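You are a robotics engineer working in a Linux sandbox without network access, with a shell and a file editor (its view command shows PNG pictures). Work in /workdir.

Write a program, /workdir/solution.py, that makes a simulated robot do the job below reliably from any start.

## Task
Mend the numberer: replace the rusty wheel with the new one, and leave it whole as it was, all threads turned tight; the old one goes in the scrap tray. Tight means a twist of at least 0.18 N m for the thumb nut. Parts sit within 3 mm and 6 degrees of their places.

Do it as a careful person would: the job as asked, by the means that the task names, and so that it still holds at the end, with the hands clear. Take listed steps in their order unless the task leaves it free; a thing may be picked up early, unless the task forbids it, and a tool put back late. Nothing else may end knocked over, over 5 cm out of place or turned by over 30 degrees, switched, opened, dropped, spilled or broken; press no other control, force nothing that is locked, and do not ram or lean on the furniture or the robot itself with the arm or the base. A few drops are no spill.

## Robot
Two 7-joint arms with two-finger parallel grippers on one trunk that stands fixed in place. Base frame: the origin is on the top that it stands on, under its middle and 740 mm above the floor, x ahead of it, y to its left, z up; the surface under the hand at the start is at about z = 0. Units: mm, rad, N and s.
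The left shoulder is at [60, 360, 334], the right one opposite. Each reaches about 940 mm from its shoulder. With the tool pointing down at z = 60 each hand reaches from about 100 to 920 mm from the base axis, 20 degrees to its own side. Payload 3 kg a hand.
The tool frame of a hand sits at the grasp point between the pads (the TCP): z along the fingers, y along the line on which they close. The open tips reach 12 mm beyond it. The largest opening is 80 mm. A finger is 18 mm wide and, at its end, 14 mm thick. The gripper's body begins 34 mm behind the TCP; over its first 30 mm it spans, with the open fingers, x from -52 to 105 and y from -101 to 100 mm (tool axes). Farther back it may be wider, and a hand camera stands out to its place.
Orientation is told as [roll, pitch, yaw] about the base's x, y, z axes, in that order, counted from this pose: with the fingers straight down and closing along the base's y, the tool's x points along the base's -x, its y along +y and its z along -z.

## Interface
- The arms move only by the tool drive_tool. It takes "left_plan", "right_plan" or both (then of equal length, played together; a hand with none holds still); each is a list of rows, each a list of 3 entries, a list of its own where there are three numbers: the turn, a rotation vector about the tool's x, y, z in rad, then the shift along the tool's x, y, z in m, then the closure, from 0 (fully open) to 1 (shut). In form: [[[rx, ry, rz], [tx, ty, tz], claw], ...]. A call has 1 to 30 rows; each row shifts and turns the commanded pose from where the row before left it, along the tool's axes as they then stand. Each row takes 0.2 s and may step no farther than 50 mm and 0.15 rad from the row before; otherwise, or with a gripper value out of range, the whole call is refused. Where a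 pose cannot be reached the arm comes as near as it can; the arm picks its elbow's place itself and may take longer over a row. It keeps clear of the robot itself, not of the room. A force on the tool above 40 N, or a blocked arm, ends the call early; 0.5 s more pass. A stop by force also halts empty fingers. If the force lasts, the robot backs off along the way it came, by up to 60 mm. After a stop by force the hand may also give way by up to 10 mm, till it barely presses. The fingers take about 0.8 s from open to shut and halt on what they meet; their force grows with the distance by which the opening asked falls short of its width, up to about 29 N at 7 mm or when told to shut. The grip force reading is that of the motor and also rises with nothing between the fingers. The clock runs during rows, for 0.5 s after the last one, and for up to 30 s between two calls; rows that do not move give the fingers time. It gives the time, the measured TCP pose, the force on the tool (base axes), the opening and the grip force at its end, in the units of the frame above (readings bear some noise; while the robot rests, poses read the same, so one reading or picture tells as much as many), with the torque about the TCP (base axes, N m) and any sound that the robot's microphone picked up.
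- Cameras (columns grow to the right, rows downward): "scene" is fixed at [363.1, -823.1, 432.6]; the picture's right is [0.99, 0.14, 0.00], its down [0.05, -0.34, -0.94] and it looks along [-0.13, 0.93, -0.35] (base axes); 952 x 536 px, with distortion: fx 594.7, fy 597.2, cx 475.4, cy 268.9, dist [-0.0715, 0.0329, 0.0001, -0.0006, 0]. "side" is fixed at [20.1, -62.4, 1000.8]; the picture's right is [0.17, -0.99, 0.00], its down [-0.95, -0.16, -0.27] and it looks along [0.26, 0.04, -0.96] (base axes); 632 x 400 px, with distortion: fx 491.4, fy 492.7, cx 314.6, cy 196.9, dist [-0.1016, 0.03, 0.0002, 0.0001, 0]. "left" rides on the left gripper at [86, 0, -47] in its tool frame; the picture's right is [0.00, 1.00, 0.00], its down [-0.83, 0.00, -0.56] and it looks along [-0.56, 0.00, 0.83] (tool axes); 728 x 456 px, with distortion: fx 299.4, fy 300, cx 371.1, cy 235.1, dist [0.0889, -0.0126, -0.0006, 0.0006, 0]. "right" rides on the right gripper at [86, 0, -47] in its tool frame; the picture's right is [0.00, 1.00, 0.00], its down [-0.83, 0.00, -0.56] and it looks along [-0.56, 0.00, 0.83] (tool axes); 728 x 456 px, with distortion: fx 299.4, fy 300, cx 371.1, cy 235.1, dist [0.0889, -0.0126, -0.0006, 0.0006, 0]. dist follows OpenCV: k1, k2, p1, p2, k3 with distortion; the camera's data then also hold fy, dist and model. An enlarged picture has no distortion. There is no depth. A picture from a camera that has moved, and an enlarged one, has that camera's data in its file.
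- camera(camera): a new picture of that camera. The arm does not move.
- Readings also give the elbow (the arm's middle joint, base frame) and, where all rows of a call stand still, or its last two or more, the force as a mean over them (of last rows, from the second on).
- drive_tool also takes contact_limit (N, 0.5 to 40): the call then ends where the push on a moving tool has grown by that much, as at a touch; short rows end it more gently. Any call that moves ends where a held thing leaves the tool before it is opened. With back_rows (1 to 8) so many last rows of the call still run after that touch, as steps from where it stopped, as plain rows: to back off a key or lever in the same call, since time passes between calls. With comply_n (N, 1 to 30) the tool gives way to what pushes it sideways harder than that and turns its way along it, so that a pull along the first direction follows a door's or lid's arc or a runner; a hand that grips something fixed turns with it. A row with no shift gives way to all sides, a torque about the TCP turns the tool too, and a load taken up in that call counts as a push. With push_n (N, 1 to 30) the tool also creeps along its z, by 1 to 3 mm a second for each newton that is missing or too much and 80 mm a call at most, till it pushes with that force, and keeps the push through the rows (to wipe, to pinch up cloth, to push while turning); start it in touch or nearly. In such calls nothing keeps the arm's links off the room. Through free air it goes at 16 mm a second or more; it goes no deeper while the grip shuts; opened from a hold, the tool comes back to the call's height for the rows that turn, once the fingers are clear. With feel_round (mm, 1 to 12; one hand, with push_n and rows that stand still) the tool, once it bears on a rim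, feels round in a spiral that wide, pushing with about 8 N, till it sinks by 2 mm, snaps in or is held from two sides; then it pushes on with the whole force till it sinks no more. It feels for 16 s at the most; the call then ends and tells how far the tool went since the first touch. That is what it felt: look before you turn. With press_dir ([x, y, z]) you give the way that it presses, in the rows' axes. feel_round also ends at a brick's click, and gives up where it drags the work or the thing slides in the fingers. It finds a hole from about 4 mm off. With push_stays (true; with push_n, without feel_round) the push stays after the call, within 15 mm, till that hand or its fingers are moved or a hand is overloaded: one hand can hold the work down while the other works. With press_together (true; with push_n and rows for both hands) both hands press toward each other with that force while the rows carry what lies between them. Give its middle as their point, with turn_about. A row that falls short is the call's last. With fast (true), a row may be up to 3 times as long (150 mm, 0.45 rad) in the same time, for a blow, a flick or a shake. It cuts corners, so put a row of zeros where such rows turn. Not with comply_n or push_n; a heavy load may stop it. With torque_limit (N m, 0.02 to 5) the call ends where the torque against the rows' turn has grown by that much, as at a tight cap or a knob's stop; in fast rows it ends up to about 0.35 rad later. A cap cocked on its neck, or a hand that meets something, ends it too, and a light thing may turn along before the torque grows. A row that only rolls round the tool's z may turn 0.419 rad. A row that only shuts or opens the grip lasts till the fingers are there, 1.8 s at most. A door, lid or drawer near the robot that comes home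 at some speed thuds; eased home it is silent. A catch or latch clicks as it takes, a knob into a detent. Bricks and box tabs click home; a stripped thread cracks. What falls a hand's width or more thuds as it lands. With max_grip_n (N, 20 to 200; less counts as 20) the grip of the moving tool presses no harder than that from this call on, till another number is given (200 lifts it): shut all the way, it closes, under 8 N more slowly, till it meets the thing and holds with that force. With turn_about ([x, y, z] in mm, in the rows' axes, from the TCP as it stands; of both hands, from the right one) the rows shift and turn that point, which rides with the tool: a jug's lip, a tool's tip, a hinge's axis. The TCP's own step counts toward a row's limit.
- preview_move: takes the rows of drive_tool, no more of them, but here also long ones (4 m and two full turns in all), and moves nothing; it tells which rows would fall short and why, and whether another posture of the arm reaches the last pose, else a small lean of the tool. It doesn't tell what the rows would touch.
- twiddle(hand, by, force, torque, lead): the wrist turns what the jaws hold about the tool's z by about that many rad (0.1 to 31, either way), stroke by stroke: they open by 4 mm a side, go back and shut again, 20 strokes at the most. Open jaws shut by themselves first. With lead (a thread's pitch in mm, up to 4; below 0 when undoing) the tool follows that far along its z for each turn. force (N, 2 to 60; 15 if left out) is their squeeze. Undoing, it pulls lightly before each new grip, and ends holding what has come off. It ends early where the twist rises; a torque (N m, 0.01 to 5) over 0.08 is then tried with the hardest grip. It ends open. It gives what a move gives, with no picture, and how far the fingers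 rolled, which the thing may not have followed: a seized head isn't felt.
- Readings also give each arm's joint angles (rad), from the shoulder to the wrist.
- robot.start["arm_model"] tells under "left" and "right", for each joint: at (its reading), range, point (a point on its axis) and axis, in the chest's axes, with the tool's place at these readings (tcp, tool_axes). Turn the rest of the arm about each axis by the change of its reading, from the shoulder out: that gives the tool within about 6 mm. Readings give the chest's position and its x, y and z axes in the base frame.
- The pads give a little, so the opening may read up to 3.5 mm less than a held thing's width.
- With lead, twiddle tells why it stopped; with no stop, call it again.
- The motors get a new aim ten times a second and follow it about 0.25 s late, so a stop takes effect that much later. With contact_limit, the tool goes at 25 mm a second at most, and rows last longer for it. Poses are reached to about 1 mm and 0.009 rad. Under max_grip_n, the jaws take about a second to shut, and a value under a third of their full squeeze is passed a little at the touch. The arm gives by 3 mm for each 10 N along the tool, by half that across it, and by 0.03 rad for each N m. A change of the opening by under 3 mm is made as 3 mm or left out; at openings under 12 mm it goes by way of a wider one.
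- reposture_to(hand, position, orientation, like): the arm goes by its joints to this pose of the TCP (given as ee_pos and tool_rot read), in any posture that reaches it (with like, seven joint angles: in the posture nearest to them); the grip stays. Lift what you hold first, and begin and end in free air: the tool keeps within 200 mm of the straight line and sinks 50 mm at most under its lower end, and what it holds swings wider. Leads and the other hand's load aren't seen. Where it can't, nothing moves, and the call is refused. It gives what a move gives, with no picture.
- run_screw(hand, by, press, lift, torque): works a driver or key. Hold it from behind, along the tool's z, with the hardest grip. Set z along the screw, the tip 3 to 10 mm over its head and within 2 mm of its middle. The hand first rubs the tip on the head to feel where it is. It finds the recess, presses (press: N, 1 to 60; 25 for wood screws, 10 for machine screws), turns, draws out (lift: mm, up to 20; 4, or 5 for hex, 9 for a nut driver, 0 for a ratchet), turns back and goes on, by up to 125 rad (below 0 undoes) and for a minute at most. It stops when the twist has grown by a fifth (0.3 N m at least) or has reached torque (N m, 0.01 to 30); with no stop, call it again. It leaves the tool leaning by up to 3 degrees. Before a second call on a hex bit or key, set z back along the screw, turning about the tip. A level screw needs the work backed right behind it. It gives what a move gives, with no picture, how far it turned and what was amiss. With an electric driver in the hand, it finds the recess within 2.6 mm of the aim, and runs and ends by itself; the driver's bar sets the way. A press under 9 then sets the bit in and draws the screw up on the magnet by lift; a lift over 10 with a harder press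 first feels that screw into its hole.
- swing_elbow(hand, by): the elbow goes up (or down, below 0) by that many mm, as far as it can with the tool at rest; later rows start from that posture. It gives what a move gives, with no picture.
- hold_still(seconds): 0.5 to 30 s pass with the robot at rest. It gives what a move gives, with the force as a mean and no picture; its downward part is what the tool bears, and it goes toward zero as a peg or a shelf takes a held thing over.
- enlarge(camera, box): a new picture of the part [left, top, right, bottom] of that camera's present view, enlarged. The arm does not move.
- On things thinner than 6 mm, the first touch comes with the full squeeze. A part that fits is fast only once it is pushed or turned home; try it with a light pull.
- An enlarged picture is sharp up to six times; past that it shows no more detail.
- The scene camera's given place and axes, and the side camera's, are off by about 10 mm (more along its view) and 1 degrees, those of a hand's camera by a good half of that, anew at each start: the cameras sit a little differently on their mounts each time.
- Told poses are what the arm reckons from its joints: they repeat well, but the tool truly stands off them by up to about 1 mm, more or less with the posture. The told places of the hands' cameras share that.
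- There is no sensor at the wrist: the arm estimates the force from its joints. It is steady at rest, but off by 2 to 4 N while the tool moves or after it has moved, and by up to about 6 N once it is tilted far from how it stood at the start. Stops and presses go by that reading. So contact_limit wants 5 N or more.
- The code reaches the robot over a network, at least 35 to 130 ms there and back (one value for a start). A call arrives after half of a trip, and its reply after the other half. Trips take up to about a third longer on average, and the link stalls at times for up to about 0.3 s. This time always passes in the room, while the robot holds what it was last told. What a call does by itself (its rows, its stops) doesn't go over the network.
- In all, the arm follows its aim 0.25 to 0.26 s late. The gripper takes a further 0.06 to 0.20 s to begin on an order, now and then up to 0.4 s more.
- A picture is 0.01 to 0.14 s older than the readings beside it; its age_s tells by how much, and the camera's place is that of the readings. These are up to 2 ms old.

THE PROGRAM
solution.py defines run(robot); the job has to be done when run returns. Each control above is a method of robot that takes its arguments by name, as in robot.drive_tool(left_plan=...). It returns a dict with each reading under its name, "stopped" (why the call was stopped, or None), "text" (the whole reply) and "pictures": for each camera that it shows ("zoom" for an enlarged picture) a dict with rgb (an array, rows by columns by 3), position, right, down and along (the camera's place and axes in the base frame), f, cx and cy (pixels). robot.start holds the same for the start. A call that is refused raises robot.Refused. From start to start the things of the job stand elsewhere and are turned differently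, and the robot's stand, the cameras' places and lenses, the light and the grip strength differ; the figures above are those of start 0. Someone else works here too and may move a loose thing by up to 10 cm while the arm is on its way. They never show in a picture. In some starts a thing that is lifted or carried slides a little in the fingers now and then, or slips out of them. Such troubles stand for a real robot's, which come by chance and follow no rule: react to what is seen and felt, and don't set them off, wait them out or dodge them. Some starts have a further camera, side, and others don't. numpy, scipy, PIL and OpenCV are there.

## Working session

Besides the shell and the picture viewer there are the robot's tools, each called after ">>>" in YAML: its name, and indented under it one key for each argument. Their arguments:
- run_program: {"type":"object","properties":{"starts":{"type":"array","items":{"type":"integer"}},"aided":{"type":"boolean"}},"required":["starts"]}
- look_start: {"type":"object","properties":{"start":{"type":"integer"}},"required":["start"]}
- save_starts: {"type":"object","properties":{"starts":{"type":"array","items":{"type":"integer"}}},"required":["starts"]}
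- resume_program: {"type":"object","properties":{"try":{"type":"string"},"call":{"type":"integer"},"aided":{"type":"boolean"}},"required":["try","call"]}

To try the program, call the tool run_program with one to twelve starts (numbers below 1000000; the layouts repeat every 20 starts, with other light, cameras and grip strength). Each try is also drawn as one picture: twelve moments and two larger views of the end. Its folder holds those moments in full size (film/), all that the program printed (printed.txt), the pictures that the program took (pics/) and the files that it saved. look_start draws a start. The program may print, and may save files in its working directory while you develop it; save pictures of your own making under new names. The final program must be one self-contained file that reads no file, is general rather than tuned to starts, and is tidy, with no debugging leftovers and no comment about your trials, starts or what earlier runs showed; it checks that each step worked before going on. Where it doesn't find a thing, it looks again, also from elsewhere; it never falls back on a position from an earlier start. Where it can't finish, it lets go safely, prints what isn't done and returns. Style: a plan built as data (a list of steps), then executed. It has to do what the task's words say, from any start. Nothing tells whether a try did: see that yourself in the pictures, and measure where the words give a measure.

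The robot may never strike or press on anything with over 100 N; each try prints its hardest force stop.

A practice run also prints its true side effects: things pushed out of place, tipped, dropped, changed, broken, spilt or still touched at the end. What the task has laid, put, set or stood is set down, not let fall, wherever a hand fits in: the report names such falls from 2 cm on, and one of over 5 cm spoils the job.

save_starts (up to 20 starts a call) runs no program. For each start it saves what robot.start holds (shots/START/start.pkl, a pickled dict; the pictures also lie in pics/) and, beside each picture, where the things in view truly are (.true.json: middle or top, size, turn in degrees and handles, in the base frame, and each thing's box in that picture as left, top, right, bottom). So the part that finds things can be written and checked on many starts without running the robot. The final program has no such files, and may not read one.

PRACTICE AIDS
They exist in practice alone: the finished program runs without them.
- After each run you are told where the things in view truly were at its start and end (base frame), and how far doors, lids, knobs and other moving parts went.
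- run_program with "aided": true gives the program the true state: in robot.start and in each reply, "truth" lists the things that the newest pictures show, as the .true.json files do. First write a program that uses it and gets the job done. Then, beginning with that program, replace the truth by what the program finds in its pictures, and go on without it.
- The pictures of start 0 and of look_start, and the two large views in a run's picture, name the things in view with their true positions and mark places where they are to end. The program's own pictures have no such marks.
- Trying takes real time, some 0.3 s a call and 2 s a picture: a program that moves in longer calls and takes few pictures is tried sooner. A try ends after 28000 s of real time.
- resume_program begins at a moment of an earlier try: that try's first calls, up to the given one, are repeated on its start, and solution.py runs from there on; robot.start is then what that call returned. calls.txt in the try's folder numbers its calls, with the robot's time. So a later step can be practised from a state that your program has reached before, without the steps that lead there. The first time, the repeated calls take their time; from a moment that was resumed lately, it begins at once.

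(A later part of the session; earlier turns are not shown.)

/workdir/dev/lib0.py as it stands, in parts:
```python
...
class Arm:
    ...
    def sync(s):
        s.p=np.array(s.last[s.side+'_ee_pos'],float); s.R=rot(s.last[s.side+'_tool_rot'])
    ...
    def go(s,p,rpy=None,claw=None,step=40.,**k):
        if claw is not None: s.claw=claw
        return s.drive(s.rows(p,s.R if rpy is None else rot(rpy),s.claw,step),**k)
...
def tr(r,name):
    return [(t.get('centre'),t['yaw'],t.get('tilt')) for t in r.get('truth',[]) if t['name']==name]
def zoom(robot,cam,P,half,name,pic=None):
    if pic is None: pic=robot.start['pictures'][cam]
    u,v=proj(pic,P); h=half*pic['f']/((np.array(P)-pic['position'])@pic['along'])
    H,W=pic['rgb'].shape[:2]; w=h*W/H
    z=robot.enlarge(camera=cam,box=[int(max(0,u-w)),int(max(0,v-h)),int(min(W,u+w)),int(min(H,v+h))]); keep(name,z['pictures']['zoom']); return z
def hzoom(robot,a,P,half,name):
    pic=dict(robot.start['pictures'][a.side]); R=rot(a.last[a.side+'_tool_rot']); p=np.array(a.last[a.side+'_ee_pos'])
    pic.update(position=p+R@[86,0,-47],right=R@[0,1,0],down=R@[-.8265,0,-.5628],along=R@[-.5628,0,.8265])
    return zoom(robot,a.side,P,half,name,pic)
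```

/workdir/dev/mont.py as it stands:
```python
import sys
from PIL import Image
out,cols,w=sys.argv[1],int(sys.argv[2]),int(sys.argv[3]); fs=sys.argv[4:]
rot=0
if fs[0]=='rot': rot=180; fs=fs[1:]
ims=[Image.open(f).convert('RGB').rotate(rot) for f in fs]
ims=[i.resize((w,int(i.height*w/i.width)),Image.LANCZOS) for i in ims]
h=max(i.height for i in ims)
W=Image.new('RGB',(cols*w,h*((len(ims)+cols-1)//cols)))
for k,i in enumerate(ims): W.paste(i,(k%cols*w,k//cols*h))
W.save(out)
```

>>> run_program:
  starts: [0]
  aided: true

```text
start 0: the program ran to its end; ended at 97 s after 9 calls; force stops 0; side effects: none; picture: runs/004_start0/film.png
truly, at the start (base frame, mm): wheel middle [285.0, -75.0, 36.0], turned -90.0 degrees; wheel middle [285.0, -75.0, 48.0], turned -90.0 degrees; wheel middle [285.0, 45.0, 6.0], turned 158.0 degrees; wheel middle [285.0, -75.0, 72.0], turned -90.0 degrees; wheel middle [285.0, -75.0, 84.0], turned -90.0 degrees; brass bridge middle [306.0, -75.0, 96.0], turned -90.0 degrees; thumb nut middle [285.0, -75.0, 108.0], turned -90.0 degrees; rusty wheel middle [285.0, -75.0, 60.0], turned -90.0 degrees; scrap tray top [368.0, 188.0, 4.0], turned -61.0 degrees; numberer leaflet middle [553.0, -175.0, 133.0], turned -91.0 degrees; scrap tray middle [368.0, 188.0, 16.0], turned -61.0 degrees
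truly, at the end (base frame, mm): wheel middle [285.0, -75.0, 36.0], turned -90.0 degrees; wheel middle [285.0, -75.0, 48.0], turned -90.0 degrees; wheel middle [285.0, 45.0, 6.0], turned 158.0 degrees; wheel middle [285.0, -75.0, 72.0], turned -90.0 degrees; wheel middle [285.0, -75.0, 84.0], turned -90.0 degrees; brass bridge middle [306.0, -75.0, 96.0], turned -90.0 degrees; thumb nut middle [285.0, -75.0, 113.0], turned 10.0 degrees; rusty wheel middle [285.0, -75.0, 60.0], turned -90.0 degrees; scrap tray top [368.0, 188.0, 4.0], turned -61.0 degrees; numberer leaflet middle [553.0, -175.0, 133.0], turned -91.0 degrees; scrap tray middle [368.0, 188.0, 16.0], turned -61.0 degrees
 t 1.2 cmd [ 400. -175.  330.] pos [399.8, -175.5, 330.5] [-0.001, -0.005, -0.002] F [1.4, -1.0, -0.7] T [0.23, 0.18, 0.13] w 80.0 0.1 stop None
 t 3.0 cmd [285. -75. 200.] pos [284.7, -75.1, 199.6] [-0.003, -0.003, -0.002] F [1.6, -1.5, -0.3] T [0.27, 0.16, 0.14] w 44.0 0.1 stop None
 t 4.2 cmd [285. -75. 117.] pos [284.6, -75.1, 116.7] [0.0, 0.0, 0.0] F [0.8, -0.8, -0.9] T [0.2, 0.22, 0.07] w 44.0 0.0 stop None
clock: 30.7
left_ee_pos: [519.1, 243.9, 377.5]
left_tool_rot: [0.0, 0.0, 0.0]
left_ft_force: [-0.3, 0.1, 0.0]
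left_mean force: [-0.24, 0.11, 0.01]
left_torque: [0.0, 0.02, -0.01]
left_width: 80.0
left_finger_force: 0.1
left_joint angles: [0.124, -0.257, 0.115, 2.232, 0.031, 1.164, 0.222]
left_elbow: [58.0, 350.9, 660.2]
right_ee_pos: [285.2, -75.0, 117.8]
right_tool_rot: [-0.002, -0.003, -3.133]
right_ft_force: [1.4, 0.0, -0.9]
right_mean force: [1.36, -0.04, -0.93]
right_torque: [0.13, 0.13, 0.05]
right_width: 44.8
right_finger_force: 0.1
right_joint angles: [1.641, -0.087, -0.78, 2.841, -0.162, 0.368, -2.136]
right_elbow: [115.9, -324.9, 654.1]
chest position: [-0.1, 0.0, 333.9]
chest axes: [[1.0, 0.0, 0.0], [0.0, 1.0, 0.0], [0.0, 0.0, 1.0]]
fingers rolled: -6.301
strokes: 3
[([285.0, -75.0, 110.0], -90.0, 0)]
clock: 96.9
left_ee_pos: [519.1, 243.9, 377.5]
left_tool_rot: [0.0, 0.0, 0.0]
left_ft_force: [-0.7, 0.4, 0.3]
left_mean force: [-0.75, 0.38, 0.24]
left_torque: [-0.05, 0.0, -0.01]
left_width: 80.0
left_finger_force: 0.1
left_joint angles: [0.124, -0.257, 0.115, 2.232, 0.031, 1.164, 0.222]
left_elbow: [58.0, 350.9, 660.2]
right_ee_pos: [284.8, -74.7, 120.2]
right_tool_rot: [0.009, -0.009, -1.389]
right_ft_force: [2.3, -1.1, -0.3]
right_mean force: [2.26, -1.16, -0.3]
right_torque: [0.2, 0.5, 0.02]
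right_width: 45.2
right_finger_force: 0.0
right_joint angles: [2.054, -0.187, -1.258, 2.824, -0.485, 0.417, -3.644]
right_elbow: [145.1, -353.1, 649.0]
chest position: [-0.1, 0.0, 333.9]
chest axes: [[1.0, 0.0, 0.0], [0.0, 1.0, 0.0], [0.0, 0.0, 1.0]]
fingers rolled: -14.312
strokes: 6
[([285.0, -75.0, 113.0], 10.0, 0)]
```

```bash
cd /workdir; R=runs/004_start0; python3 dev/mont.py dev/m.png 2 850 $R/b[0-3].png; grep -n -i -B1 -A1 "stopp\|come\|rose" $R/printed.txt | head; cat $R/calls.txt
```

```text
1 1.2 s drive_tool
2 3.0 s drive_tool
3 4.2 s drive_tool
4 4.3 s enlarge
5 4.5 s enlarge
6 30.7 s twiddle
7 30.8 s enlarge
8 96.9 s twiddle
9 97.0 s enlarge
```

View /workdir/dev/m.png

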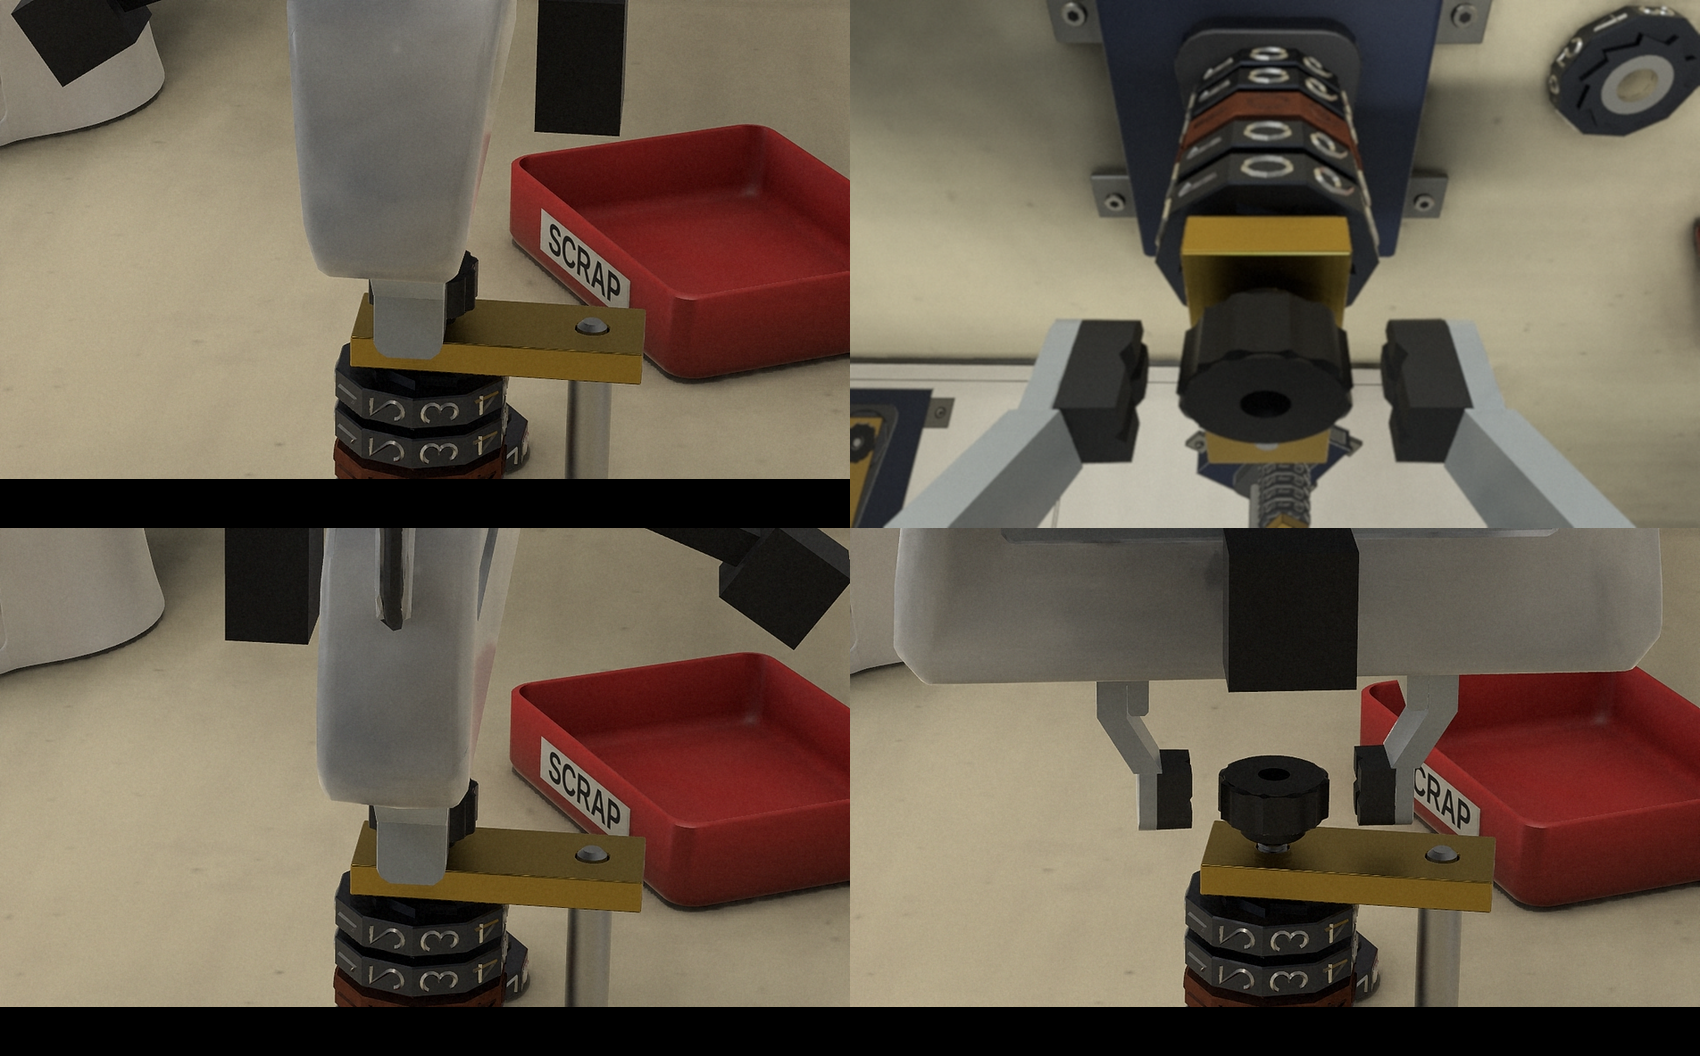

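```bash
cd /workdir; cat dev/lib0.py > solution.py; cat >> solution.py <<'E'
def run(robot):
    a=Arm(robot,'right')
    robot.start['pictures']['scene']=robot.camera(camera='scene')['pictures']['scene']
    robot.start['pictures']['right']=robot.camera(camera='right')['pictures']['right']
    for k in range(3):
        r=robot.twiddle(hand='right',by=-31,force=20,lead=-1.25); print(r['stopped'],'|',[l for l in r['text'].split('\n') if not l.startswith(('left','chest'))]); a.last=r; a.sync()
        z=zoom(robot,'scene',[295,-75,100],65,'b%d'%k); print(tr(z,'thumb nut'))
        if r['right_width']<33: break
    a.claw=1.
    a.go(a.p+[0,0,30],max_grip_n=30)
    a.go([285,-75,160],[0,0,-1.5]); a.go([285,-75,160],[0,0,0])
    z=zoom(robot,'scene',[295,-75,120],65,'b3'); print(tr(z,'thumb nut'))
    hzoom(robot,a,[285,-75,130],55,'b4')
E
```

```text
(no output)
```

>>> resume_program:
  try: "runs/004_start0"
  call: 8
  aided: true

```text
start 0: the program ran to its end; ended at 198 s after 11 calls; force stops 0; side effects: head nut is still touched; picture: runs/005_start0/film.png
truly, at the start (base frame, mm): wheel middle [285.0, -75.0, 36.0], turned -90.0 degrees; wheel middle [285.0, -75.0, 48.0], turned -90.0 degrees; wheel middle [285.0, 45.0, 6.0], turned 158.0 degrees; wheel middle [285.0, -75.0, 72.0], turned -90.0 degrees; wheel middle [285.0, -75.0, 84.0], turned -90.0 degrees; brass bridge middle [306.0, -75.0, 96.0], turned -90.0 degrees; thumb nut middle [285.0, -75.0, 108.0], turned -90.0 degrees; rusty wheel middle [285.0, -75.0, 60.0], turned -90.0 degrees; scrap tray top [368.0, 188.0, 4.0], turned -61.0 degrees; numberer leaflet middle [553.0, -175.0, 133.0], turned -91.0 degrees; scrap tray middle [368.0, 188.0, 16.0], turned -61.0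 degrees
truly, at the end (base frame, mm): wheel middle [285.0, -75.0, 36.0], turned -90.0 degrees; wheel middle [285.0, -75.0, 48.0], turned -90.0 degrees; wheel middle [285.0, 45.0, 6.0], turned 158.0 degrees; wheel middle [285.0, -75.0, 72.0], turned -90.0 degrees; wheel middle [285.0, -75.0, 84.0], turned -90.0 degrees; brass bridge middle [306.0, -75.0, 96.0], turned -90.0 degrees; thumb nut middle [284.0, -74.0, 153.0], turned 43.0 degrees; rusty wheel middle [285.0, -75.0, 60.0], turned -90.0 degrees; scrap tray top [368.0, 188.0, 4.0], turned -61.0 degrees; numberer leaflet middle [553.0, -175.0, 133.0], turned -91.0 degrees; scrap tray middle [368.0, 188.0, 16.0], turned -61.0 degrees
None | ['clock: 161.2', 'right_ee_pos: [284.8, -74.9, 122.4]', 'right_tool_rot: [0.01, -0.007, -1.388]', 'right_ft_force: [1.1, 0.2, -0.3]', 'right_mean force: [1.21, 0.27, -0.35]', 'right_torque: [0.14, 0.21, -0.06]', 'right_width: 45.2', 'right_finger_force: 0.0', 'right_joint angles: [2.016, -0.192, -1.22, 2.826, -0.485, 0.422, -3.646]', 'right_elbow: [143.9, -356.0, 650.1]', 'fingers rolled: -12.566', 'strokes: 5']
[([285.0, -75.0, 115.0], 10.0, 0)]
it has come off its thread and is still held | ['clock: 194.3', 'right_ee_pos: [284.7, -75.0, 128.1]', 'right_tool_rot: [0.012, -0.007, -1.391]', 'right_ft_force: [1.7, -0.1, -1.2]', 'right_torque: [0.14, 0.28, 0.04]', 'right_width: 29.2', 'right_finger_force: 17.0', 'right_joint angles: [2.021, -0.25, -1.241, 2.819, -0.579, 0.466, -3.574]', 'right_elbow: [153.1, -372.9, 646.9]', 'fingers rolled: -6.283', 'strokes: 3', 'stopped: it has come off its thread and is still held']
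[([285.0, -75.0, 121.0], 9.0, 1)]
 t 195.2 cmd [284.7 -75.  158.1] pos [284.4, -74.9, 158.0] [0.012, -0.007, -1.391] F [0.6, -1.1, -1.4] T [0.29, 0.27, 0.07] w 28.8 28.6 stop None
 t 196.0 cmd [285. -75. 160.] pos [284.9, -74.6, 160.1] [-0.004, 0.002, -1.496] F [1.1, -1.4, -0.8] T [0.17, 0.33, 0.07] w 28.8 28.7 stop None
 t 198.2 cmd [285. -75. 160.] pos [283.9, -74.0, 160.2] [0.002, -0.002, -0.805] F [0.8, -0.8, -0.9] T [0.2, 0.36, 0.14] w 28.8 27.9 stop None
[([283.0, -74.0, 153.0], 43.0, 1)]
```

```bash
cd /workdir; R=runs/005_start0; python3 dev/mont.py dev/m.png 2 850 $R/b[1-4].png; cat $R/calls.txt
```

```text
1 1.2 s drive_tool
2 3.0 s drive_tool
3 4.2 s drive_tool
4 4.3 s enlarge
5 4.5 s enlarge
6 30.7 s twiddle
7 30.8 s enlarge
8 96.9 s twiddle
9 97.0 s camera
10 97.1 s camera
11 161.2 s twiddle
12 161.3 s enlarge
13 194.3 s twiddle
14 194.4 s enlarge
15 195.2 s drive_tool
16 196.0 s drive_tool
17 198.2 s drive_tool
18 198.2 s enlarge
19 198.4 s enlarge
```

View /workdir/dev/m.png

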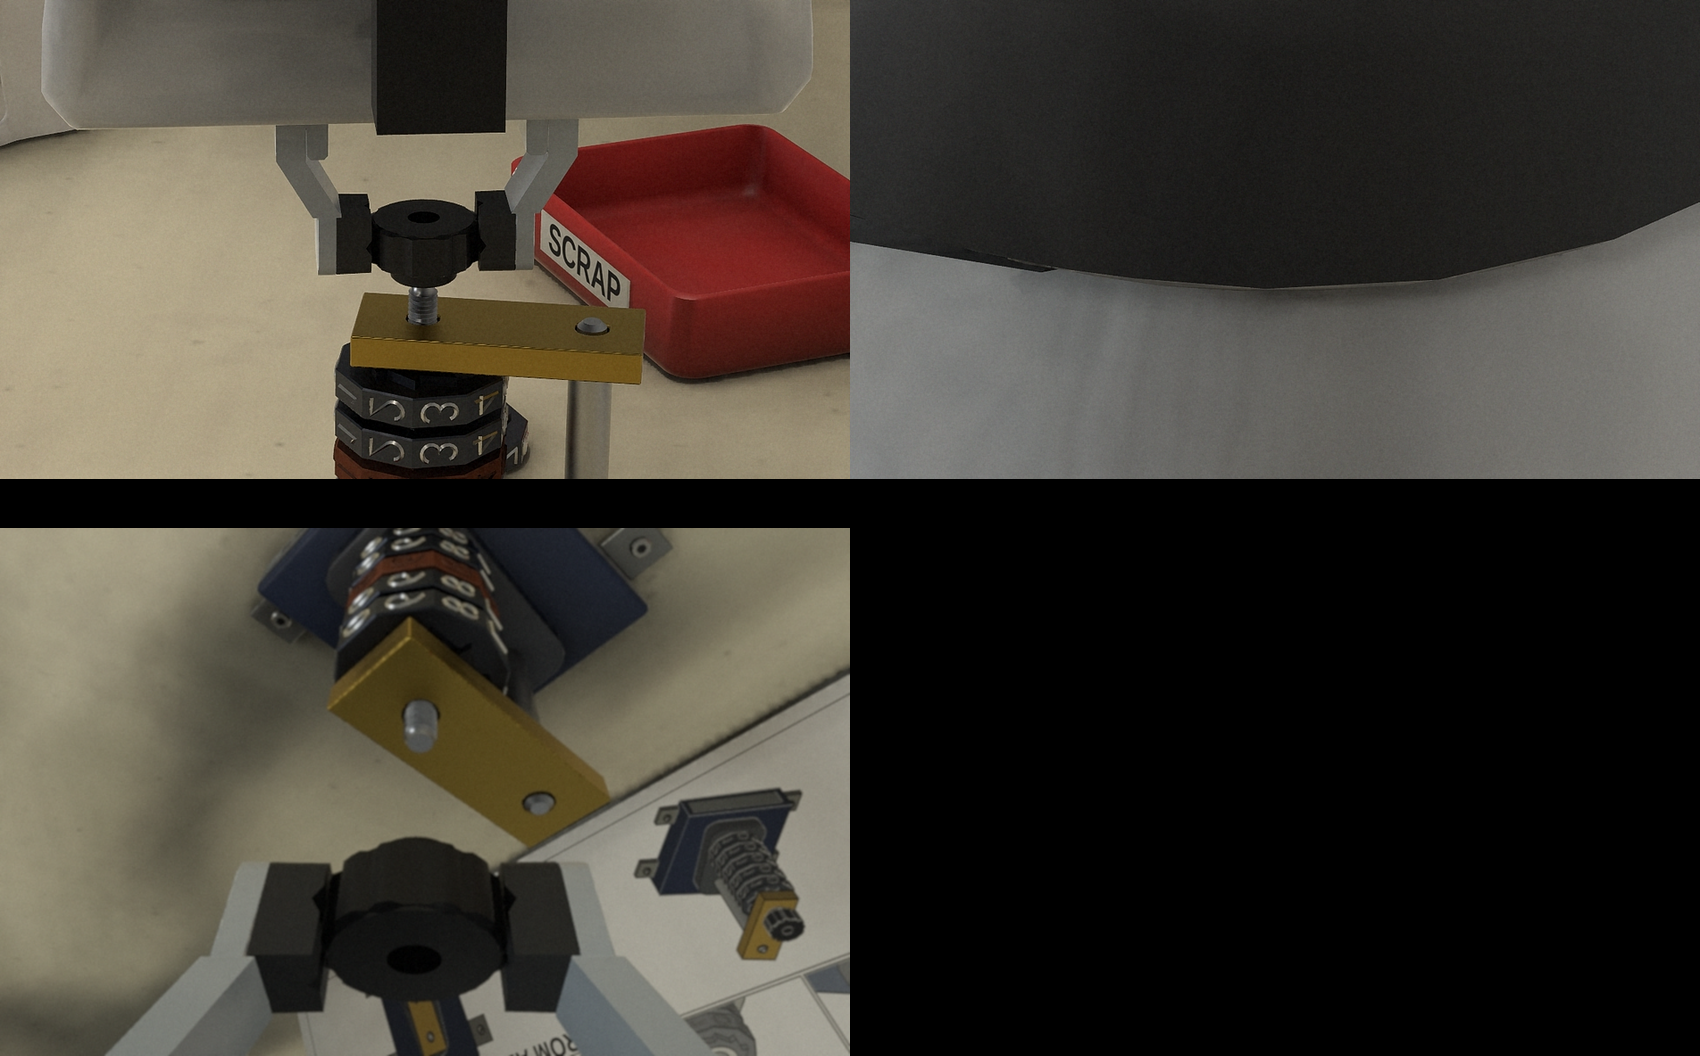

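```bash
cd /workdir; cat > dev/kin.py <<'E'
import numpy as np, pickle
from scipy.spatial.transform import Rotation as Rot
from scipy.optimize import least_squares
S=pickle.load(open('/workdir/shots/0/start.pkl','rb'))
R0=np.diag([-1.,1,-1])
def ori(yaw,lean): return Rot.from_euler('xyz',[0,lean,yaw]).as_matrix()@R0
def fk(side,q):
    m=S['arm_model'][side]; R=np.eye(3); t=np.zeros(3); pts=[]
    for i in range(7):
        p=np.array(m['point'][i]); pts.append(R@p+t+[0,0,334])
        a=np.array(m['axis'][i]); a/=np.linalg.norm(a)
        Q=Rot.from_rotvec(a*(q[i]-m['at'][i])).as_matrix()
        t=R@(p-Q@p)+t; R=R@Q
    return R@np.array(m['tcp'])+t+[0,0,334], R@np.array(m['tool_axes']).T, pts
def ik(side,p,R,q0):
    lo,hi=np.array(S['arm_model'][side]['range']).T
    def f(q):
        P,Q,pts=fk(side,q)
        return np.r_[P-p,200*Rot.from_matrix(R.T@Q).as_rotvec(),0.3*q[2]]
    r=least_squares(f,np.clip(q0,lo+1e-3,hi-1e-3),bounds=(lo,hi))
    return r.x,np.linalg.norm(r.fun[:6]),np.minimum(r.x-lo,hi-r.x)
if __name__=='__main__':
    np.set_printoptions(precision=2,suppress=True,linewidth=200)
    for side in ('right','left'):
      for P in ([285,-75],[385,-25],[235,25]):
        for yaw in (-54,-18,18,54,126,162,198,234):
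            best=None
            for q7 in (-2.5,0,1.5):
                q0=np.array([.9,0,0,2.5,0,.7,q7])
                out=[ik(side,np.array(P+[z]),ori(np.radians(yaw),.63),q0) for z in (69,150)]
                s=sum(o[1] for o in out)-min(o[2].min() for o in out)
                if best is None or s<best[0]: best=(s,out)
            o=best[1]
            print(side,P,yaw,'err %.1f %.1f'%(o[0][1],o[1][1]),'margin %.2f j%d'%(min(x[2].min() for x in o),o[0][2].argmin()+1),o[0][0])
E
python3 dev/kin.py
```

```text
right [285, -75] -54 err 0.0 0.0 margin 0.24 j4 [0.76 0.17 0.   2.71 1.34 0.64 0.45]
right [285, -75] -18 err 0.0 0.0 margin 0.43 j4 [ 0.72  0.24 -0.    2.57  0.75  0.84  0.38]
right [285, -75] 18 err 0.0 0.0 margin 0.59 j4 [ 0.79  0.31 -0.    2.44  0.33  0.99  0.21]
right [285, -75] 54 err 0.0 0.0 margin 0.65 j4 [ 0.91  0.34 -0.    2.39 -0.02  1.05 -0.01]
right [285, -75] 126 err 0.0 0.0 margin 0.41 j4 [ 1.08  0.23  0.    2.59 -0.81  0.82 -0.4 ]
right [285, -75] 162 err 0.0 0.0 margin 0.22 j4 [ 1.04  0.16 -0.    2.72 -1.43  0.62 -0.45]
right [285, -75] 198 err 0.0 0.0 margin 0.17 j4 [ 0.92  0.14 -0.    2.75 -2.24  0.44 -0.34]
right [285, -75] 234 err 0.0 0.0 margin 0.00 j5 [ 2.02  0.27 -0.97  2.74  2.86  0.4   0.49]
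right [385, -25] -54 err 0.0 0.0 margin 0.58 j4 [0.67 0.35 0.   2.4  1.12 0.71 0.62]
right [385, -25] -18 err 0.0 0.0 margin 0.80 j4 [ 0.65  0.44 -0.    2.21  0.62  0.98  0.48]
right [385, -25] 18 err 0.0 0.0 margin 0.98 j4 [ 0.72  0.52 -0.    2.05  0.25  1.17  0.23]
right [385, -25] 54 err 0.0 0.0 margin 1.03 j4 [ 0.83  0.55 -0.    2.01 -0.07  1.22 -0.07]
right [385, -25] 126 err 0.0 0.0 margin 0.70 j4 [ 0.96  0.4  -0.    2.3  -0.82  0.86 -0.56]
right [385, -25] 162 err 0.0 0.0 margin 0.50 j4 [ 0.89  0.32 -0.    2.45 -1.41  0.59 -0.64]
right [385, -25] 198 err 0.0 0.0 margin 0.48 j4 [ 0.77  0.32 -0.    2.45 -2.22  0.33 -0.52]
right [385, -25] 234 err 0.0 0.0 margin 0.03 j5 [0.83 0.34 0.   2.39 2.83 0.22 0.21]
right [235, 25] -54 err 0.0 0.0 margin 0.36 j4 [1.06 0.25 0.   2.58 1.54 0.57 0.55]
right [235, 25] -18 err 0.0 0.0 margin 0.54 j4 [0.98 0.31 0.   2.46 0.91 0.8  0.51]
right [235, 25] 18 err 0.0 0.0 margin 0.74 j4 [1.01 0.4  0.   2.29 0.46 1.02 0.34]
right [235, 25] 54 err 0.0 0.0 margin 0.85 j4 [1.11 0.45 0.   2.18 0.11 1.14 0.09]
right [235, 25] 126 err 0.0 0.0 margin 0.67 j4 [ 1.3   0.37  0.    2.34 -0.6   0.95 -0.41]
right [235, 25] 162 err 0.0 0.0 margin 0.47 j4 [ 1.29  0.28  0.    2.51 -1.11  0.72 -0.54]
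right [235, 25] 198 err 0.0 0.0 margin 0.34 j4 [ 1.19  0.24  0.    2.6  -1.82  0.48 -0.52]
right [235, 25] 234 err 0.0 0.0 margin 0.00 j5 [ 2.34  0.54 -0.95  2.53  2.86  0.26  0.92]
left [285, -75] -54 err 0.0 0.0 margin 1.12 j4 [1.07 0.6  0.   1.91 0.08 1.26 0.08]
left [285, -75] -18 err 0.0 0.0 margin 1.00 j4 [0.97 0.54 0.   2.03 0.41 1.13 0.37]
left [285, -75] 18 err 0.0 0.0 margin 0.77 j4 [0.94 0.44 0.   2.23 0.81 0.88 0.59]
left [285, -75] 54 err 0.0 0.0 margin 0.57 j4 [1.01 0.36 0.   2.39 1.38 0.59 0.69]
left [285, -75] 126 err 0.0 0.0 margin 0.00 j5 [ 1.89  0.51 -0.66  2.3   2.86  0.17  0.73]
left [285, -75] 162 err 0.0 0.0 margin 0.53 j4 [ 1.11  0.35 -0.    2.41 -1.76  0.44 -0.67]
left [285, -75] 198 err 0.0 0.0 margin 0.66 j4 [ 1.22  0.39 -0.    2.33 -1.08  0.73 -0.66]
left [285, -75] 234 err 0.0 0.0 margin 0.88 j4 [ 1.24  0.49 -0.    2.13 -0.6   1.01 -0.5 ]
left [385, -25] -54 err 0.0 0.0 margin 1.10 j2 [ 0.88  0.63 -0.    1.85 -0.04  1.29 -0.04]
left [385, -25] -18 err 0.0 0.0 margin 1.11 j4 [ 0.78  0.6  -0.    1.91  0.28  1.22  0.28]
left [385, -25] 18 err 0.0 0.0 margin 0.91 j4 [ 0.72  0.51 -0.    2.11  0.65  0.99  0.54]
left [385, -25] 54 err 0.0 0.0 margin 0.68 j4 [ 0.75  0.41 -0.    2.3   1.14  0.7   0.69]
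left [385, -25] 126 err 0.0 0.0 margin 0.00 j5 [ 1.01  0.41 -0.1   2.26  2.86  0.17  0.28]
left [385, -25] 162 err 0.0 0.0 margin 0.57 j4 [ 0.84  0.38 -0.    2.36 -2.03  0.34 -0.65]
left [385, -25] 198 err 0.0 0.0 margin 0.63 j4 [ 0.97  0.39 -0.    2.33 -1.28  0.63 -0.71]
left [385, -25] 234 err 0.0 0.0 margin 0.85 j4 [ 1.02  0.48 -0.    2.16 -0.75  0.93 -0.59]
left [235, 25] -54 err 0.0 0.0 margin 0.70 j4 [1.06 0.36 0.   2.34 0.08 1.07 0.06]
left [235, 25] -18 err 0.0 0.0 margin 0.60 j4 [0.95 0.32 0.   2.42 0.44 0.98 0.28]
left [235, 25] 18 err 0.0 0.0 margin 0.42 j4 [0.91 0.24 0.   2.57 0.89 0.79 0.43]
left [235, 25] 54 err 0.0 0.0 margin 0.24 j4 [0.98 0.18 0.   2.7  1.54 0.59 0.47]
left [235, 25] 126 err 0.0 0.0 margin 0.00 j5 [ 2.47  0.51 -1.09  2.68  2.86  0.35  0.91]
left [235, 25] 162 err 0.0 0.0 margin 0.20 j4 [ 1.13  0.16  0.    2.72 -1.96  0.48 -0.42]
left [235, 25] 198 err 0.0 0.0 margin 0.32 j4 [ 1.24  0.2   0.    2.65 -1.21  0.68 -0.47]
left [235, 25] 234 err 0.0 0.0 margin 0.51 j4 [ 1.26  0.28  0.    2.5  -0.66  0.88 -0.38]
```

```bash
cd /workdir; cat > dev/lib1.py <<'E'
import numpy as np, cv2, pickle, math
from scipy.spatial.transform import Rotation as Rot
np.set_printoptions(precision=2,suppress=True,linewidth=200)
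R0=np.diag([-1.,1.,-1.])
def rot(rpy): return Rot.from_euler('xyz',rpy).as_matrix()@R0
class Arm:
    def __init__(s,robot,side,yaw=0.):
        s.r=robot; s.side=side; s.last=robot.start; s.claw=1-s.last[side+'_width']/80
        if s.last[side+'_finger_force']>5: s.claw=1.
        s.e=np.array([0,0,yaw]); s.sync()
    def get(s,k): return np.array(s.last[s.side+'_'+k],float)
    def sync(s):
        s.p=s.get('ee_pos'); e=s.get('tool_rot'); q=s.get('joint angles')
        guess=(q[6]-q[0]-q[2]-q[4]*0.5)*(1 if s.side=='left' else -1)
        e[2]+=2*np.pi*round((guess-e[2])/2/np.pi); s.e=e
    def rows(s,p,e,claw,step=35.,astep=.13):
        p=np.array(p,float); e=np.array(e,float)
        n=max(1,math.ceil(np.linalg.norm(p-s.p)/step),math.ceil(np.linalg.norm(e-s.e)/astep))
        out=[];Rc=rot(s.e)
        for i in range(1,n+1):
            Rn=rot(s.e+(e-s.e)*i/n)
            out.append([Rot.from_matrix(Rc.T@Rn).as_rotvec().tolist(),(Rc.T@(p-s.p)/n/1000).tolist(),claw]); Rc=Rn
        s.p=p; s.e=e
        return out
    def drive(s,rows,tag='',**k):
        for i in range(0,len(rows),30):
            s.last=s.r.drive_tool(**{s.side+'_plan':rows[i:i+30]},**k)
            if s.last['stopped']: break
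        s.show(tag)
        if s.last['stopped']: s.sync()
        return s.last
    def show(s,tag=''):
        l=s.last;h=s.side
        print(tag,'t',l['clock'],'cmd',s.p,'err',s.get('ee_pos')-s.p,1000*Rot.from_matrix(rot(s.get('tool_rot'))@rot(s.e).T).as_rotvec().round(3),'F',s.get('ft_force'),'T',s.get('torque'),'w',l[h+'_width'],l[h+'_finger_force'],'q',s.get('joint angles'),l['stopped'] or '',[v for k,v in l.items() if 'sound' in k or 'hear' in k] or '')
    def go(s,p,e=None,claw=None,step=35.,tag='',**k):
        if claw is not None: s.claw=claw
        return s.drive(s.rows(p,s.e if e is None else e,s.claw,step),tag,**k)
    def grip(s,claw,**k):
        s.claw=claw; return s.drive([[[0,0,0],[0,0,0],claw]]*2,'grip',**k)
    def cam(s):
        R=rot(s.get('tool_rot')); p=s.get('ee_pos'); pic=dict(s.r.start['pictures'].get(s.side) or {}) 
        if not pic: pic=dict(f=299.4,cx=371.1,cy=235.1,rgb=np.zeros((456,728,3)))
        pic.update(position=p+R@[86,0,-47],right=R@[0,1,0],down=R@[-.8265,0,-.5628],along=R@[-.5628,0,.8265]); return pic
    def shot(s,name,P=None,half=40):
        if P is None: z=s.r.camera(camera=s.side); pic=z['pictures'][s.side]
        else: z=zoom(s.r,s.side,P,half,s.cam()); pic=z['pictures']['zoom']
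        pic=dict(pic,tcp=s.get('ee_pos'),rpy=s.get('tool_rot'),width=s.get('width'),truth=z.get('truth')); keep(name,pic); return z
def proj(pic,P):
    d=np.array(P,float)-pic['position']
    x=d@pic['right']/(d@pic['along']);y=d@pic['down']/(d@pic['along'])
    k=pic.get('dist')
    if k is not None:
        r2=x*x+y*y; q=1+k[0]*r2+k[1]*r2*r2
        x,y=x*q+2*k[2]*x*y+k[3]*(r2+2*x*x),y*q+k[2]*(r2+2*y*y)+2*k[3]*x*y
    return np.stack([pic['cx']+pic['f']*x,pic['cy']+pic.get('fy',pic['f'])*y],-1)
def keep(name,pic):
    pickle.dump(pic,open(name+'.pkl','wb')); cv2.imwrite(name+'.png',pic['rgb'][...,::-1])
def tr(r,name):
    return [(t.get('centre'),t['yaw'],t.get('tilt')) for t in r.get('truth',[]) if t['name']==name]
def zoom(robot,cam,P,half,pic):
    u,v=proj(pic,P); h=half*pic['f']/((np.array(P)-pic['position'])@pic['along'])
    H,W=pic['rgb'].shape[:2]; w=h*W/H
    return robot.enlarge(camera=cam,box=[int(max(0,u-w)),int(max(0,v-h)),int(min(W,u+w)),int(min(H,v+h))])
def brief(r): return [l for l in r['text'].split('\n') if not l.startswith(('right','chest'))]
E
cat dev/lib1.py > solution.py; cat >> solution.py <<'E'
def run(robot):
    b=Arm(robot,'right'); a=Arm(robot,'left')
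    b.go([380,-450,480],[0,0,0])
    a.go([350,0,400],[0,.6,0]); a.shot('s0')
    a.go([285,-75,200],[0,0,0])
    r=robot.preview_move(left_plan=[[[0,0,0],[.15,-.13,.17],0],[[0,0,0],[0,-.1,0],0]]); print(r)
    r=robot.preview_move(left_plan=[[[0,0,0],[.06,.29,.17],0],[[0,0,-3],[0,0,0],0]]); print(r)
    r=robot.preview_move(left_plan=[[[0,0,0],[.18,.075,.18],0]]); print(r)
    print('zero rows')
    for k in range(2): a.go(a.p)
    print('small steps')
    for d in ([.3,0,0],[.3,0,0],[.3,0,0],[0,.3,0],[0,.3,0],[0,.3,0],[-.3,0,0],[-.3,0,0],[-.3,0,0],[0,-.5,0],[0,-.5,0],[0,0,-.5],[0,0,-.5]): a.go(a.p+d)
    S=np.array([285,-75,0.])
    k=0
    for yaw,lean,dz in ((0,0,140),(-1.1,0,150),(-2.2,0,140),(-3.3,0,150),(-2.2,.6,140),(-2.2,.6,200),(-1,.6,150)):
        a.go(S+[0,0,dz],[0,lean,yaw]); a.shot('c%d'%k,S+[10,0,95],50); k+=1
    W=np.array([285,45,0.])
    a.go(W+[0,0,200],[0,0,0])
    for yaw,lean,dz in ((0,0,120),(-1.1,0,130),(-2.2,0,130),(-3.3,0,130),(-1,.6,130)):
        a.go(W+[0,0,dz],[0,lean,yaw]); a.shot('w%d'%k,W+[0,0,6],32); k+=1
    a.go(W+[0,0,200],[0,0,0]); a.go(W+[0,30,70]); a.shot('f80',a.p,45); a.grip(.7); a.shot('f24',a.p,22)
E
```

```text
(no output)
```

>>> run_program:
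  starts: [0]
  aided: true

```text
start 0: the program ran to its end; ended at 56 s after 52 calls; force stops 0; side effects: none; picture: runs/006_start0/film.png
truly, at the start (base frame, mm): wheel middle [285.0, -75.0, 36.0], turned -90.0 degrees; wheel middle [285.0, -75.0, 48.0], turned -90.0 degrees; wheel middle [285.0, 45.0, 6.0], turned 158.0 degrees; wheel middle [285.0, -75.0, 72.0], turned -90.0 degrees; wheel middle [285.0, -75.0, 84.0], turned -90.0 degrees; brass bridge middle [306.0, -75.0, 96.0], turned -90.0 degrees; thumb nut middle [285.0, -75.0, 108.0], turned -90.0 degrees; rusty wheel middle [285.0, -75.0, 60.0], turned -90.0 degrees; scrap tray top [368.0, 188.0, 4.0], turned -61.0 degrees; numberer leaflet middle [553.0, -175.0, 133.0], turned -91.0 degrees; scrap tray middle [368.0, 188.0, 16.0], turned -61.0 degrees
truly, at the end (base frame, mm): wheel middle [285.0, -75.0, 36.0], turned -90.0 degrees; wheel middle [285.0, -75.0, 48.0], turned -90.0 degrees; wheel middle [285.0, 45.0, 6.0], turned 158.0 degrees; wheel middle [285.0, -75.0, 72.0], turned -90.0 degrees; wheel middle [285.0, -75.0, 84.0], turned -90.0 degrees; brass bridge middle [306.0, -75.0, 96.0], turned -90.0 degrees; thumb nut middle [285.0, -75.0, 108.0], turned -90.0 degrees; rusty wheel middle [285.0, -75.0, 60.0], turned -90.0 degrees; scrap tray top [368.0, 188.0, 4.0], turned -61.0 degrees; scrap tray middle [368.0, 188.0, 16.0], turned -61.0 degrees; numberer leaflet middle [553.0, -175.0, 133.0], turned -91.0 degrees
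36  0.18  0.13] w 80.0 0.1 q [ 0.53  0.19  0.55  2.43 -0.19  0.56  1.23]  
 t 23.0 cmd [285. -75. 150.] err [-0.5  0.3  0.3] [-2. -1. -1.] F [2.5 0.6 0.7] T [-0.22  0.    0.  ] w 80.0 0.1 q [ 0.38  0.18  0.7   2.43 -0.21  0.58  0.14]  
 t 25.5 cmd [285. -75. 140.] err [-0.5  0.9  0.5] [ 0. -3. -1.] F [0.1 0.3 0.9] T [-0.09  0.01  0.17] w 80.0 0.1 q [ 0.24  0.24  0.83  2.43 -0.33  0.57 -0.87]  
 t 28.0 cmd [285. -75. 150.] err [-0.3  0.6 -0.1] [-4. -3. -2.] F [1.2 0.4 0.7] T [-0.08 -0.01 -0.1 ] w 80.0 0.0 q [-0.    0.29  1.06  2.42 -0.45  0.62 -1.89]  
 t 30.8 cmd [285. -75. 140.] err [-0.1  0.8 -0.2] [ 2. -1.  1.] F [-1.6  2.3  0.1] T [-0.36 -0.15 -0.08] w 80.0 0.1 q [ 0.59  0.42  0.69  2.14 -0.78  1.23 -0.43]  
 t 31.9 cmd [285. -75. 200.] err [-0.5  0.5 -0.4] [-2.  2. -1.] F [-0.8  1.   0. ] T [ 0.08 -0.29 -0.32] w 80.0 0.1 q [ 0.55  0.28  0.74  2.14 -0.67  1.29 -0.54]  
 t 34.6 cmd [285. -75. 150.] err [-0.4  0.8  0. ] [ 4. -2.  0.] F [1.8 0.2 2.9] T [-0.12  0.07  0.22] w 80.0 0.1 q [ 0.55  0.5   0.58  1.94 -0.19  1.39  0.24]  
 t 37.2 cmd [285.  45. 200.] err [-0.1  0.3 -0.1] [-4.  0.  0.] F [0.8 0.3 1.9] T [ 0.   -0.08 -0.12] w 80.0 0.1 q [ 0.38 -0.31  0.61  2.74  0.28  0.68  0.74]  
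 t 38.4 cmd [285.  45. 120.] err [-0.1  0.1  0. ] [ 0.  2. -4.] F [0.  2.2 1.8] T [-0.18  0.24  0.01] w 80.0 0.0 q [ 0.28 -0.02  0.68  2.77  0.04  0.39  0.92]  
 t 40.9 cmd [285.  45. 130.] err [-0.7  0.7 -0.1] [-2. -1.  1.] F [0.3 2.6 1.3] T [-0.41  0.02 -0.06] w 80.0 0.2 q [ 0.35 -0.06  0.62  2.77  0.09  0.42 -0.21]  
 t 43.4 cmd [285.  45. 130.] err [-0.6  0.6  0.1] [-1.  5.  3.] F [-0.4  0.5  0.1] T [-0.18 -0.13 -0.15] w 80.0 0.0 q [ 0.42 -0.06  0.54  2.77  0.08  0.43 -1.31]  
 t 46.0 cmd [285.  45. 130.] err [-0.4  0.3 -0.3] [ 2.  3. -2.] F [-0.4  1.8  0.5] T [-0.32 -0.05  0.05] w 80.0 0.1 q [ 0.49 -0.05  0.47  2.77  0.06  0.43 -2.4 ]  
 t 50.5 cmd [285.  45. 130.] err [-1.   0.3  0.1] [-2.  2.  4.] F [0.7 1.3 2.6] T [-0.05 -0.02  0.1 ] w 80.0 0.0 q [ 0.34  0.27  0.62  2.33 -0.17  1.2   0.1 ]  
 t 53.0 cmd [285.  45. 200.] err [-0.3  0.3 -0.2] [0. 0. 1.] F [-0.4  0.2  0.5] T [-0.07 -0.07 -0.14] w 80.0 0.0 q [ 0.3  -0.33  0.7   2.73  0.33  0.69  0.71]  
 t 54.4 cmd [285.  75.  70.] err [-0.6  0.5 -0.3] [2. 0. 1.] F [1.3 0.4 1.2] T [-0.2   0.16  0.  ] w 80.0 0.0 q [ 0.18  0.16  0.61  2.81 -0.43  0.22  1.22]  
grip t 56.1 cmd [285.  75.  70.] err [-0.5  0.7 -0.3] [0. 0. 1.] F [1.2 0.5 1.1] T [-0.19  0.16  0.01] w 23.6 0.0 q [ 0.18  0.16  0.61  2.81 -0.43  0.22  1.21]
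```

```bash
cd /workdir; R=runs/006_start0; head -24 $R/printed.txt | sed 's/.truth.*//' | cut -c1-420; python3 dev/mont.py dev/m.png 3 600 $R/s0.png $R/c[0-6].png $R/f80.png $R/f24.png $R/w8.png $R/w11.png
```

```text
 t 2.6 cmd [ 380. -450.  480.] err [-1.  -1.   0.3] [ 2. -5. -2.] F [ 0.7 -0.2 -0.2] T [0.17 0.26 0.01] w 80.0 0.1 q [ 0.73 -0.97 -0.61  2.31 -0.5   1.69  0.29]  
 t 5.0 cmd [350.   0. 400.] err [-1.1  0.3  0.1] [ 2. -4. -3.] F [ 2.  -0.1  2. ] T [0.03 0.1  0.22] w 80.0 0.0 q [ 0.35 -0.03  0.36  1.92  0.39  1.72  0.67]  
 t 7.2 cmd [285. -75. 200.] err [-0.5  0.5  0.3] [3. 0. 4.] F [-0.3  1.2  0.9] T [-0.06  0.03  0.01] w 80.0 0.0 q [ 0.51  0.03  0.59  2.41 -0.03  0.7   1.12]  
{'stopped': None, 'text': "left hand would fall short: row 1, 2 (row 1: the arm would meet the robot's body; short by 31.0 mm and 0.0 rad; no clear posture reaches the last pose from here)", 'left hand would fall short': "row 1, 2 (row 1: the arm would meet the robot's body; short by 31.0 mm and 0.0 rad; no clear posture reaches the last pose from here)", 
{'stopped': None, 'text': 'left hand would fall short: row 2 (row 2: joint 3, 7 at its end (1 is at the shoulder); short by 2.0 mm and 0.105 rad; another posture of the arm reaches the last pose)', 'left hand would fall short': 'row 2 (row 2: joint 3, 7 at its end (1 is at the shoulder); short by 2.0 mm and 0.105 rad; another posture of the arm reaches the last pose)', 
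{'stopped': None, 'text': "left hand would fall short: row 1 (row 1: the arm would meet the robot's body; short by 34.0 mm and 0.0 rad; no clear posture reaches the last pose from here; it does with the tool turned by [-0.367, 0.367, 0.0] rad about the base axes)", 'left hand would fall short': "row 1 (row 1: the arm would meet the robot's body; short by 34.0 mm and 0.0 rad; no clear posture reaches the last pose fro
zero rows
 t 8.2 cmd [285. -75. 200.] err [-0.4  0.4  0.4] [ 0. -2.  3.] F [-0.2  1.3  0.9] T [-0.06  0.04  0.01] w 80.0 0.1 q [ 0.51  0.03  0.59  2.42 -0.03  0.7   1.12]  
 t 9.1 cmd [285. -75. 200.] err [-0.4  0.4  0.3] [ 0. -2.  3.] F [-0.2  1.2  0.9] T [-0.06  0.03  0.01] w 80.0 0.0 q [ 0.51  0.03  0.59  2.42 -0.03  0.7   1.12]  
small steps
 t 9.8 cmd [285.3 -75.  200. ] err [-0.7  0.4  0.3] [ 0. -2.  3.] F [-0.2  1.2  0.9] T [-0.07  0.04  0.01] w 80.0 0.1 q [ 0.51  0.03  0.59  2.42 -0.03  0.7   1.12]  
 t 10.7 cmd [285.6 -75.  200. ] err [0.  0.7 0.2] [ 0. -2.  3.] F [-0.3  1.2  0.9] T [ 0.03 -0.05 -0.01] w 80.0 0.1 q [ 0.5   0.03  0.59  2.41 -0.03  0.7   1.12]  
 t 11.4 cmd [285.9 -75.  200. ] err [-0.4  0.6  0.2] [ 0. -2.  3.] F [-0.4  1.1  1. ] T [ 0.04 -0.07 -0.01] w 80.0 0.1 q [ 0.5   0.03  0.59  2.41 -0.03  0.7   1.12]  
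 t 12.2 cmd [285.9 -74.7 200. ] err [-0.4  0.3  0.2] [ 0. -2.  3.] F [-0.3  1.2  1.1] T [ 0.03 -0.06 -0.01] w 80.0 0.1 q [ 0.5   0.03  0.59  2.41 -0.03  0.7   1.12]  
 t 13.0 cmd [285.9 -74.4 200. ] err [-0.4  0.   0.2] [ 0. -2.  3.] F [-0.4  1.2  1. ] T [ 0.04 -0.07  0.  ] w 80.0 0.0 q [ 0.5   0.03  0.59  2.41 -0.03  0.7   1.12]  
 t 13.8 cmd [285.9 -74.1 200. ] err [-0.3  0.6  0. ] [ 0. -2.  3.] F [0.1 1.1 1.3] T [-0.01 -0.08 -0.09] w 80.0 0.0 q [ 0.5   0.03  0.59  2.42 -0.03  0.7   1.11]  
 t 14.7 cmd [285.6 -74.1 200. ] err [-0.1  0.6 -0.1] [ 0. -2.  3.] F [0.1 1.1 1.4] T [-0.01 -0.08 -0.11] w 80.0 0.1 q [ 0.5   0.03  0.59  2.42 -0.03  0.7   1.11]  
 t 15.4 cmd [285.3 -74.1 200. ] err [0.3 0.6 0. ] [ 0. -2.  3.] F [0.1 1.1 1.3] T [-0.02 -0.07 -0.1 ] w 80.0 0.0 q [ 0.5   0.03  0.59  2.42 -0.03  0.7   1.11]  
 t 16.2 cmd [285.  -74.1 200. ] err [-0.6  0.4  0.2] [ 0. -2.  3.] F [0.6 1.2 1. ] T [-0.04 -0.1  -0.08] w 80.0 0.1 q [ 0.51  0.03  0.59  2.42 -0.03  0.7   1.11]  
 t 17.0 cmd [285.  -74.6 200. ] err [-0.5  0.4  0. ] [2. 0. 3.] F [0.3 1.2 0.9] T [-0.07 -0.14 -0.05] w 80.0 0.0 q [ 0.51  0.03  0.59  2.42 -0.03  0.7   1.12]  
 t 17.8 cmd [285.  -75.1 200. ] err [-0.4  0.9  0.1] [ 0. -2.  3.] F [0.3 1.  1. ] T [-0.07 -0.15 -0.05] w 80.0 0.1 q [ 0.51  0.03  0.59  2.42 -0.03  0.7   1.12]  
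 t 18.6 cmd [285.  -75.1 199.5] err [-0.4  0.9  0.6] [ 0. -2.  3.] F [0.4 1.  1. ] T [-0.05 -0.14 -0.05] w 80.0 0.0 q [ 0.51  0.03  0.59  2.42 -0.03  0.7   1.12]  
 t 19.4 cmd [285.  -75.1 199. ] err [-0.4 -0.2 -0.1] [ 0. -2.  3.] F [1.6 0.8 1.2] T [-0.17 -0.09 -0.1 ] w 80.0 0.1 q [ 0.51  0.04  0.59  2.41 -0.03  0.7   1.12]  
 t 20.4 cmd [285. -75. 140.] err [-0.1  0.5  0. ] [2. 0. 3.] F [ 0.6  2.  -0.3] T [-0.36  0.18  0.13] w 80.0 0.1 q [ 0.53  0.19  0.55  2.43 -0.19  0.56  1.23]  
```

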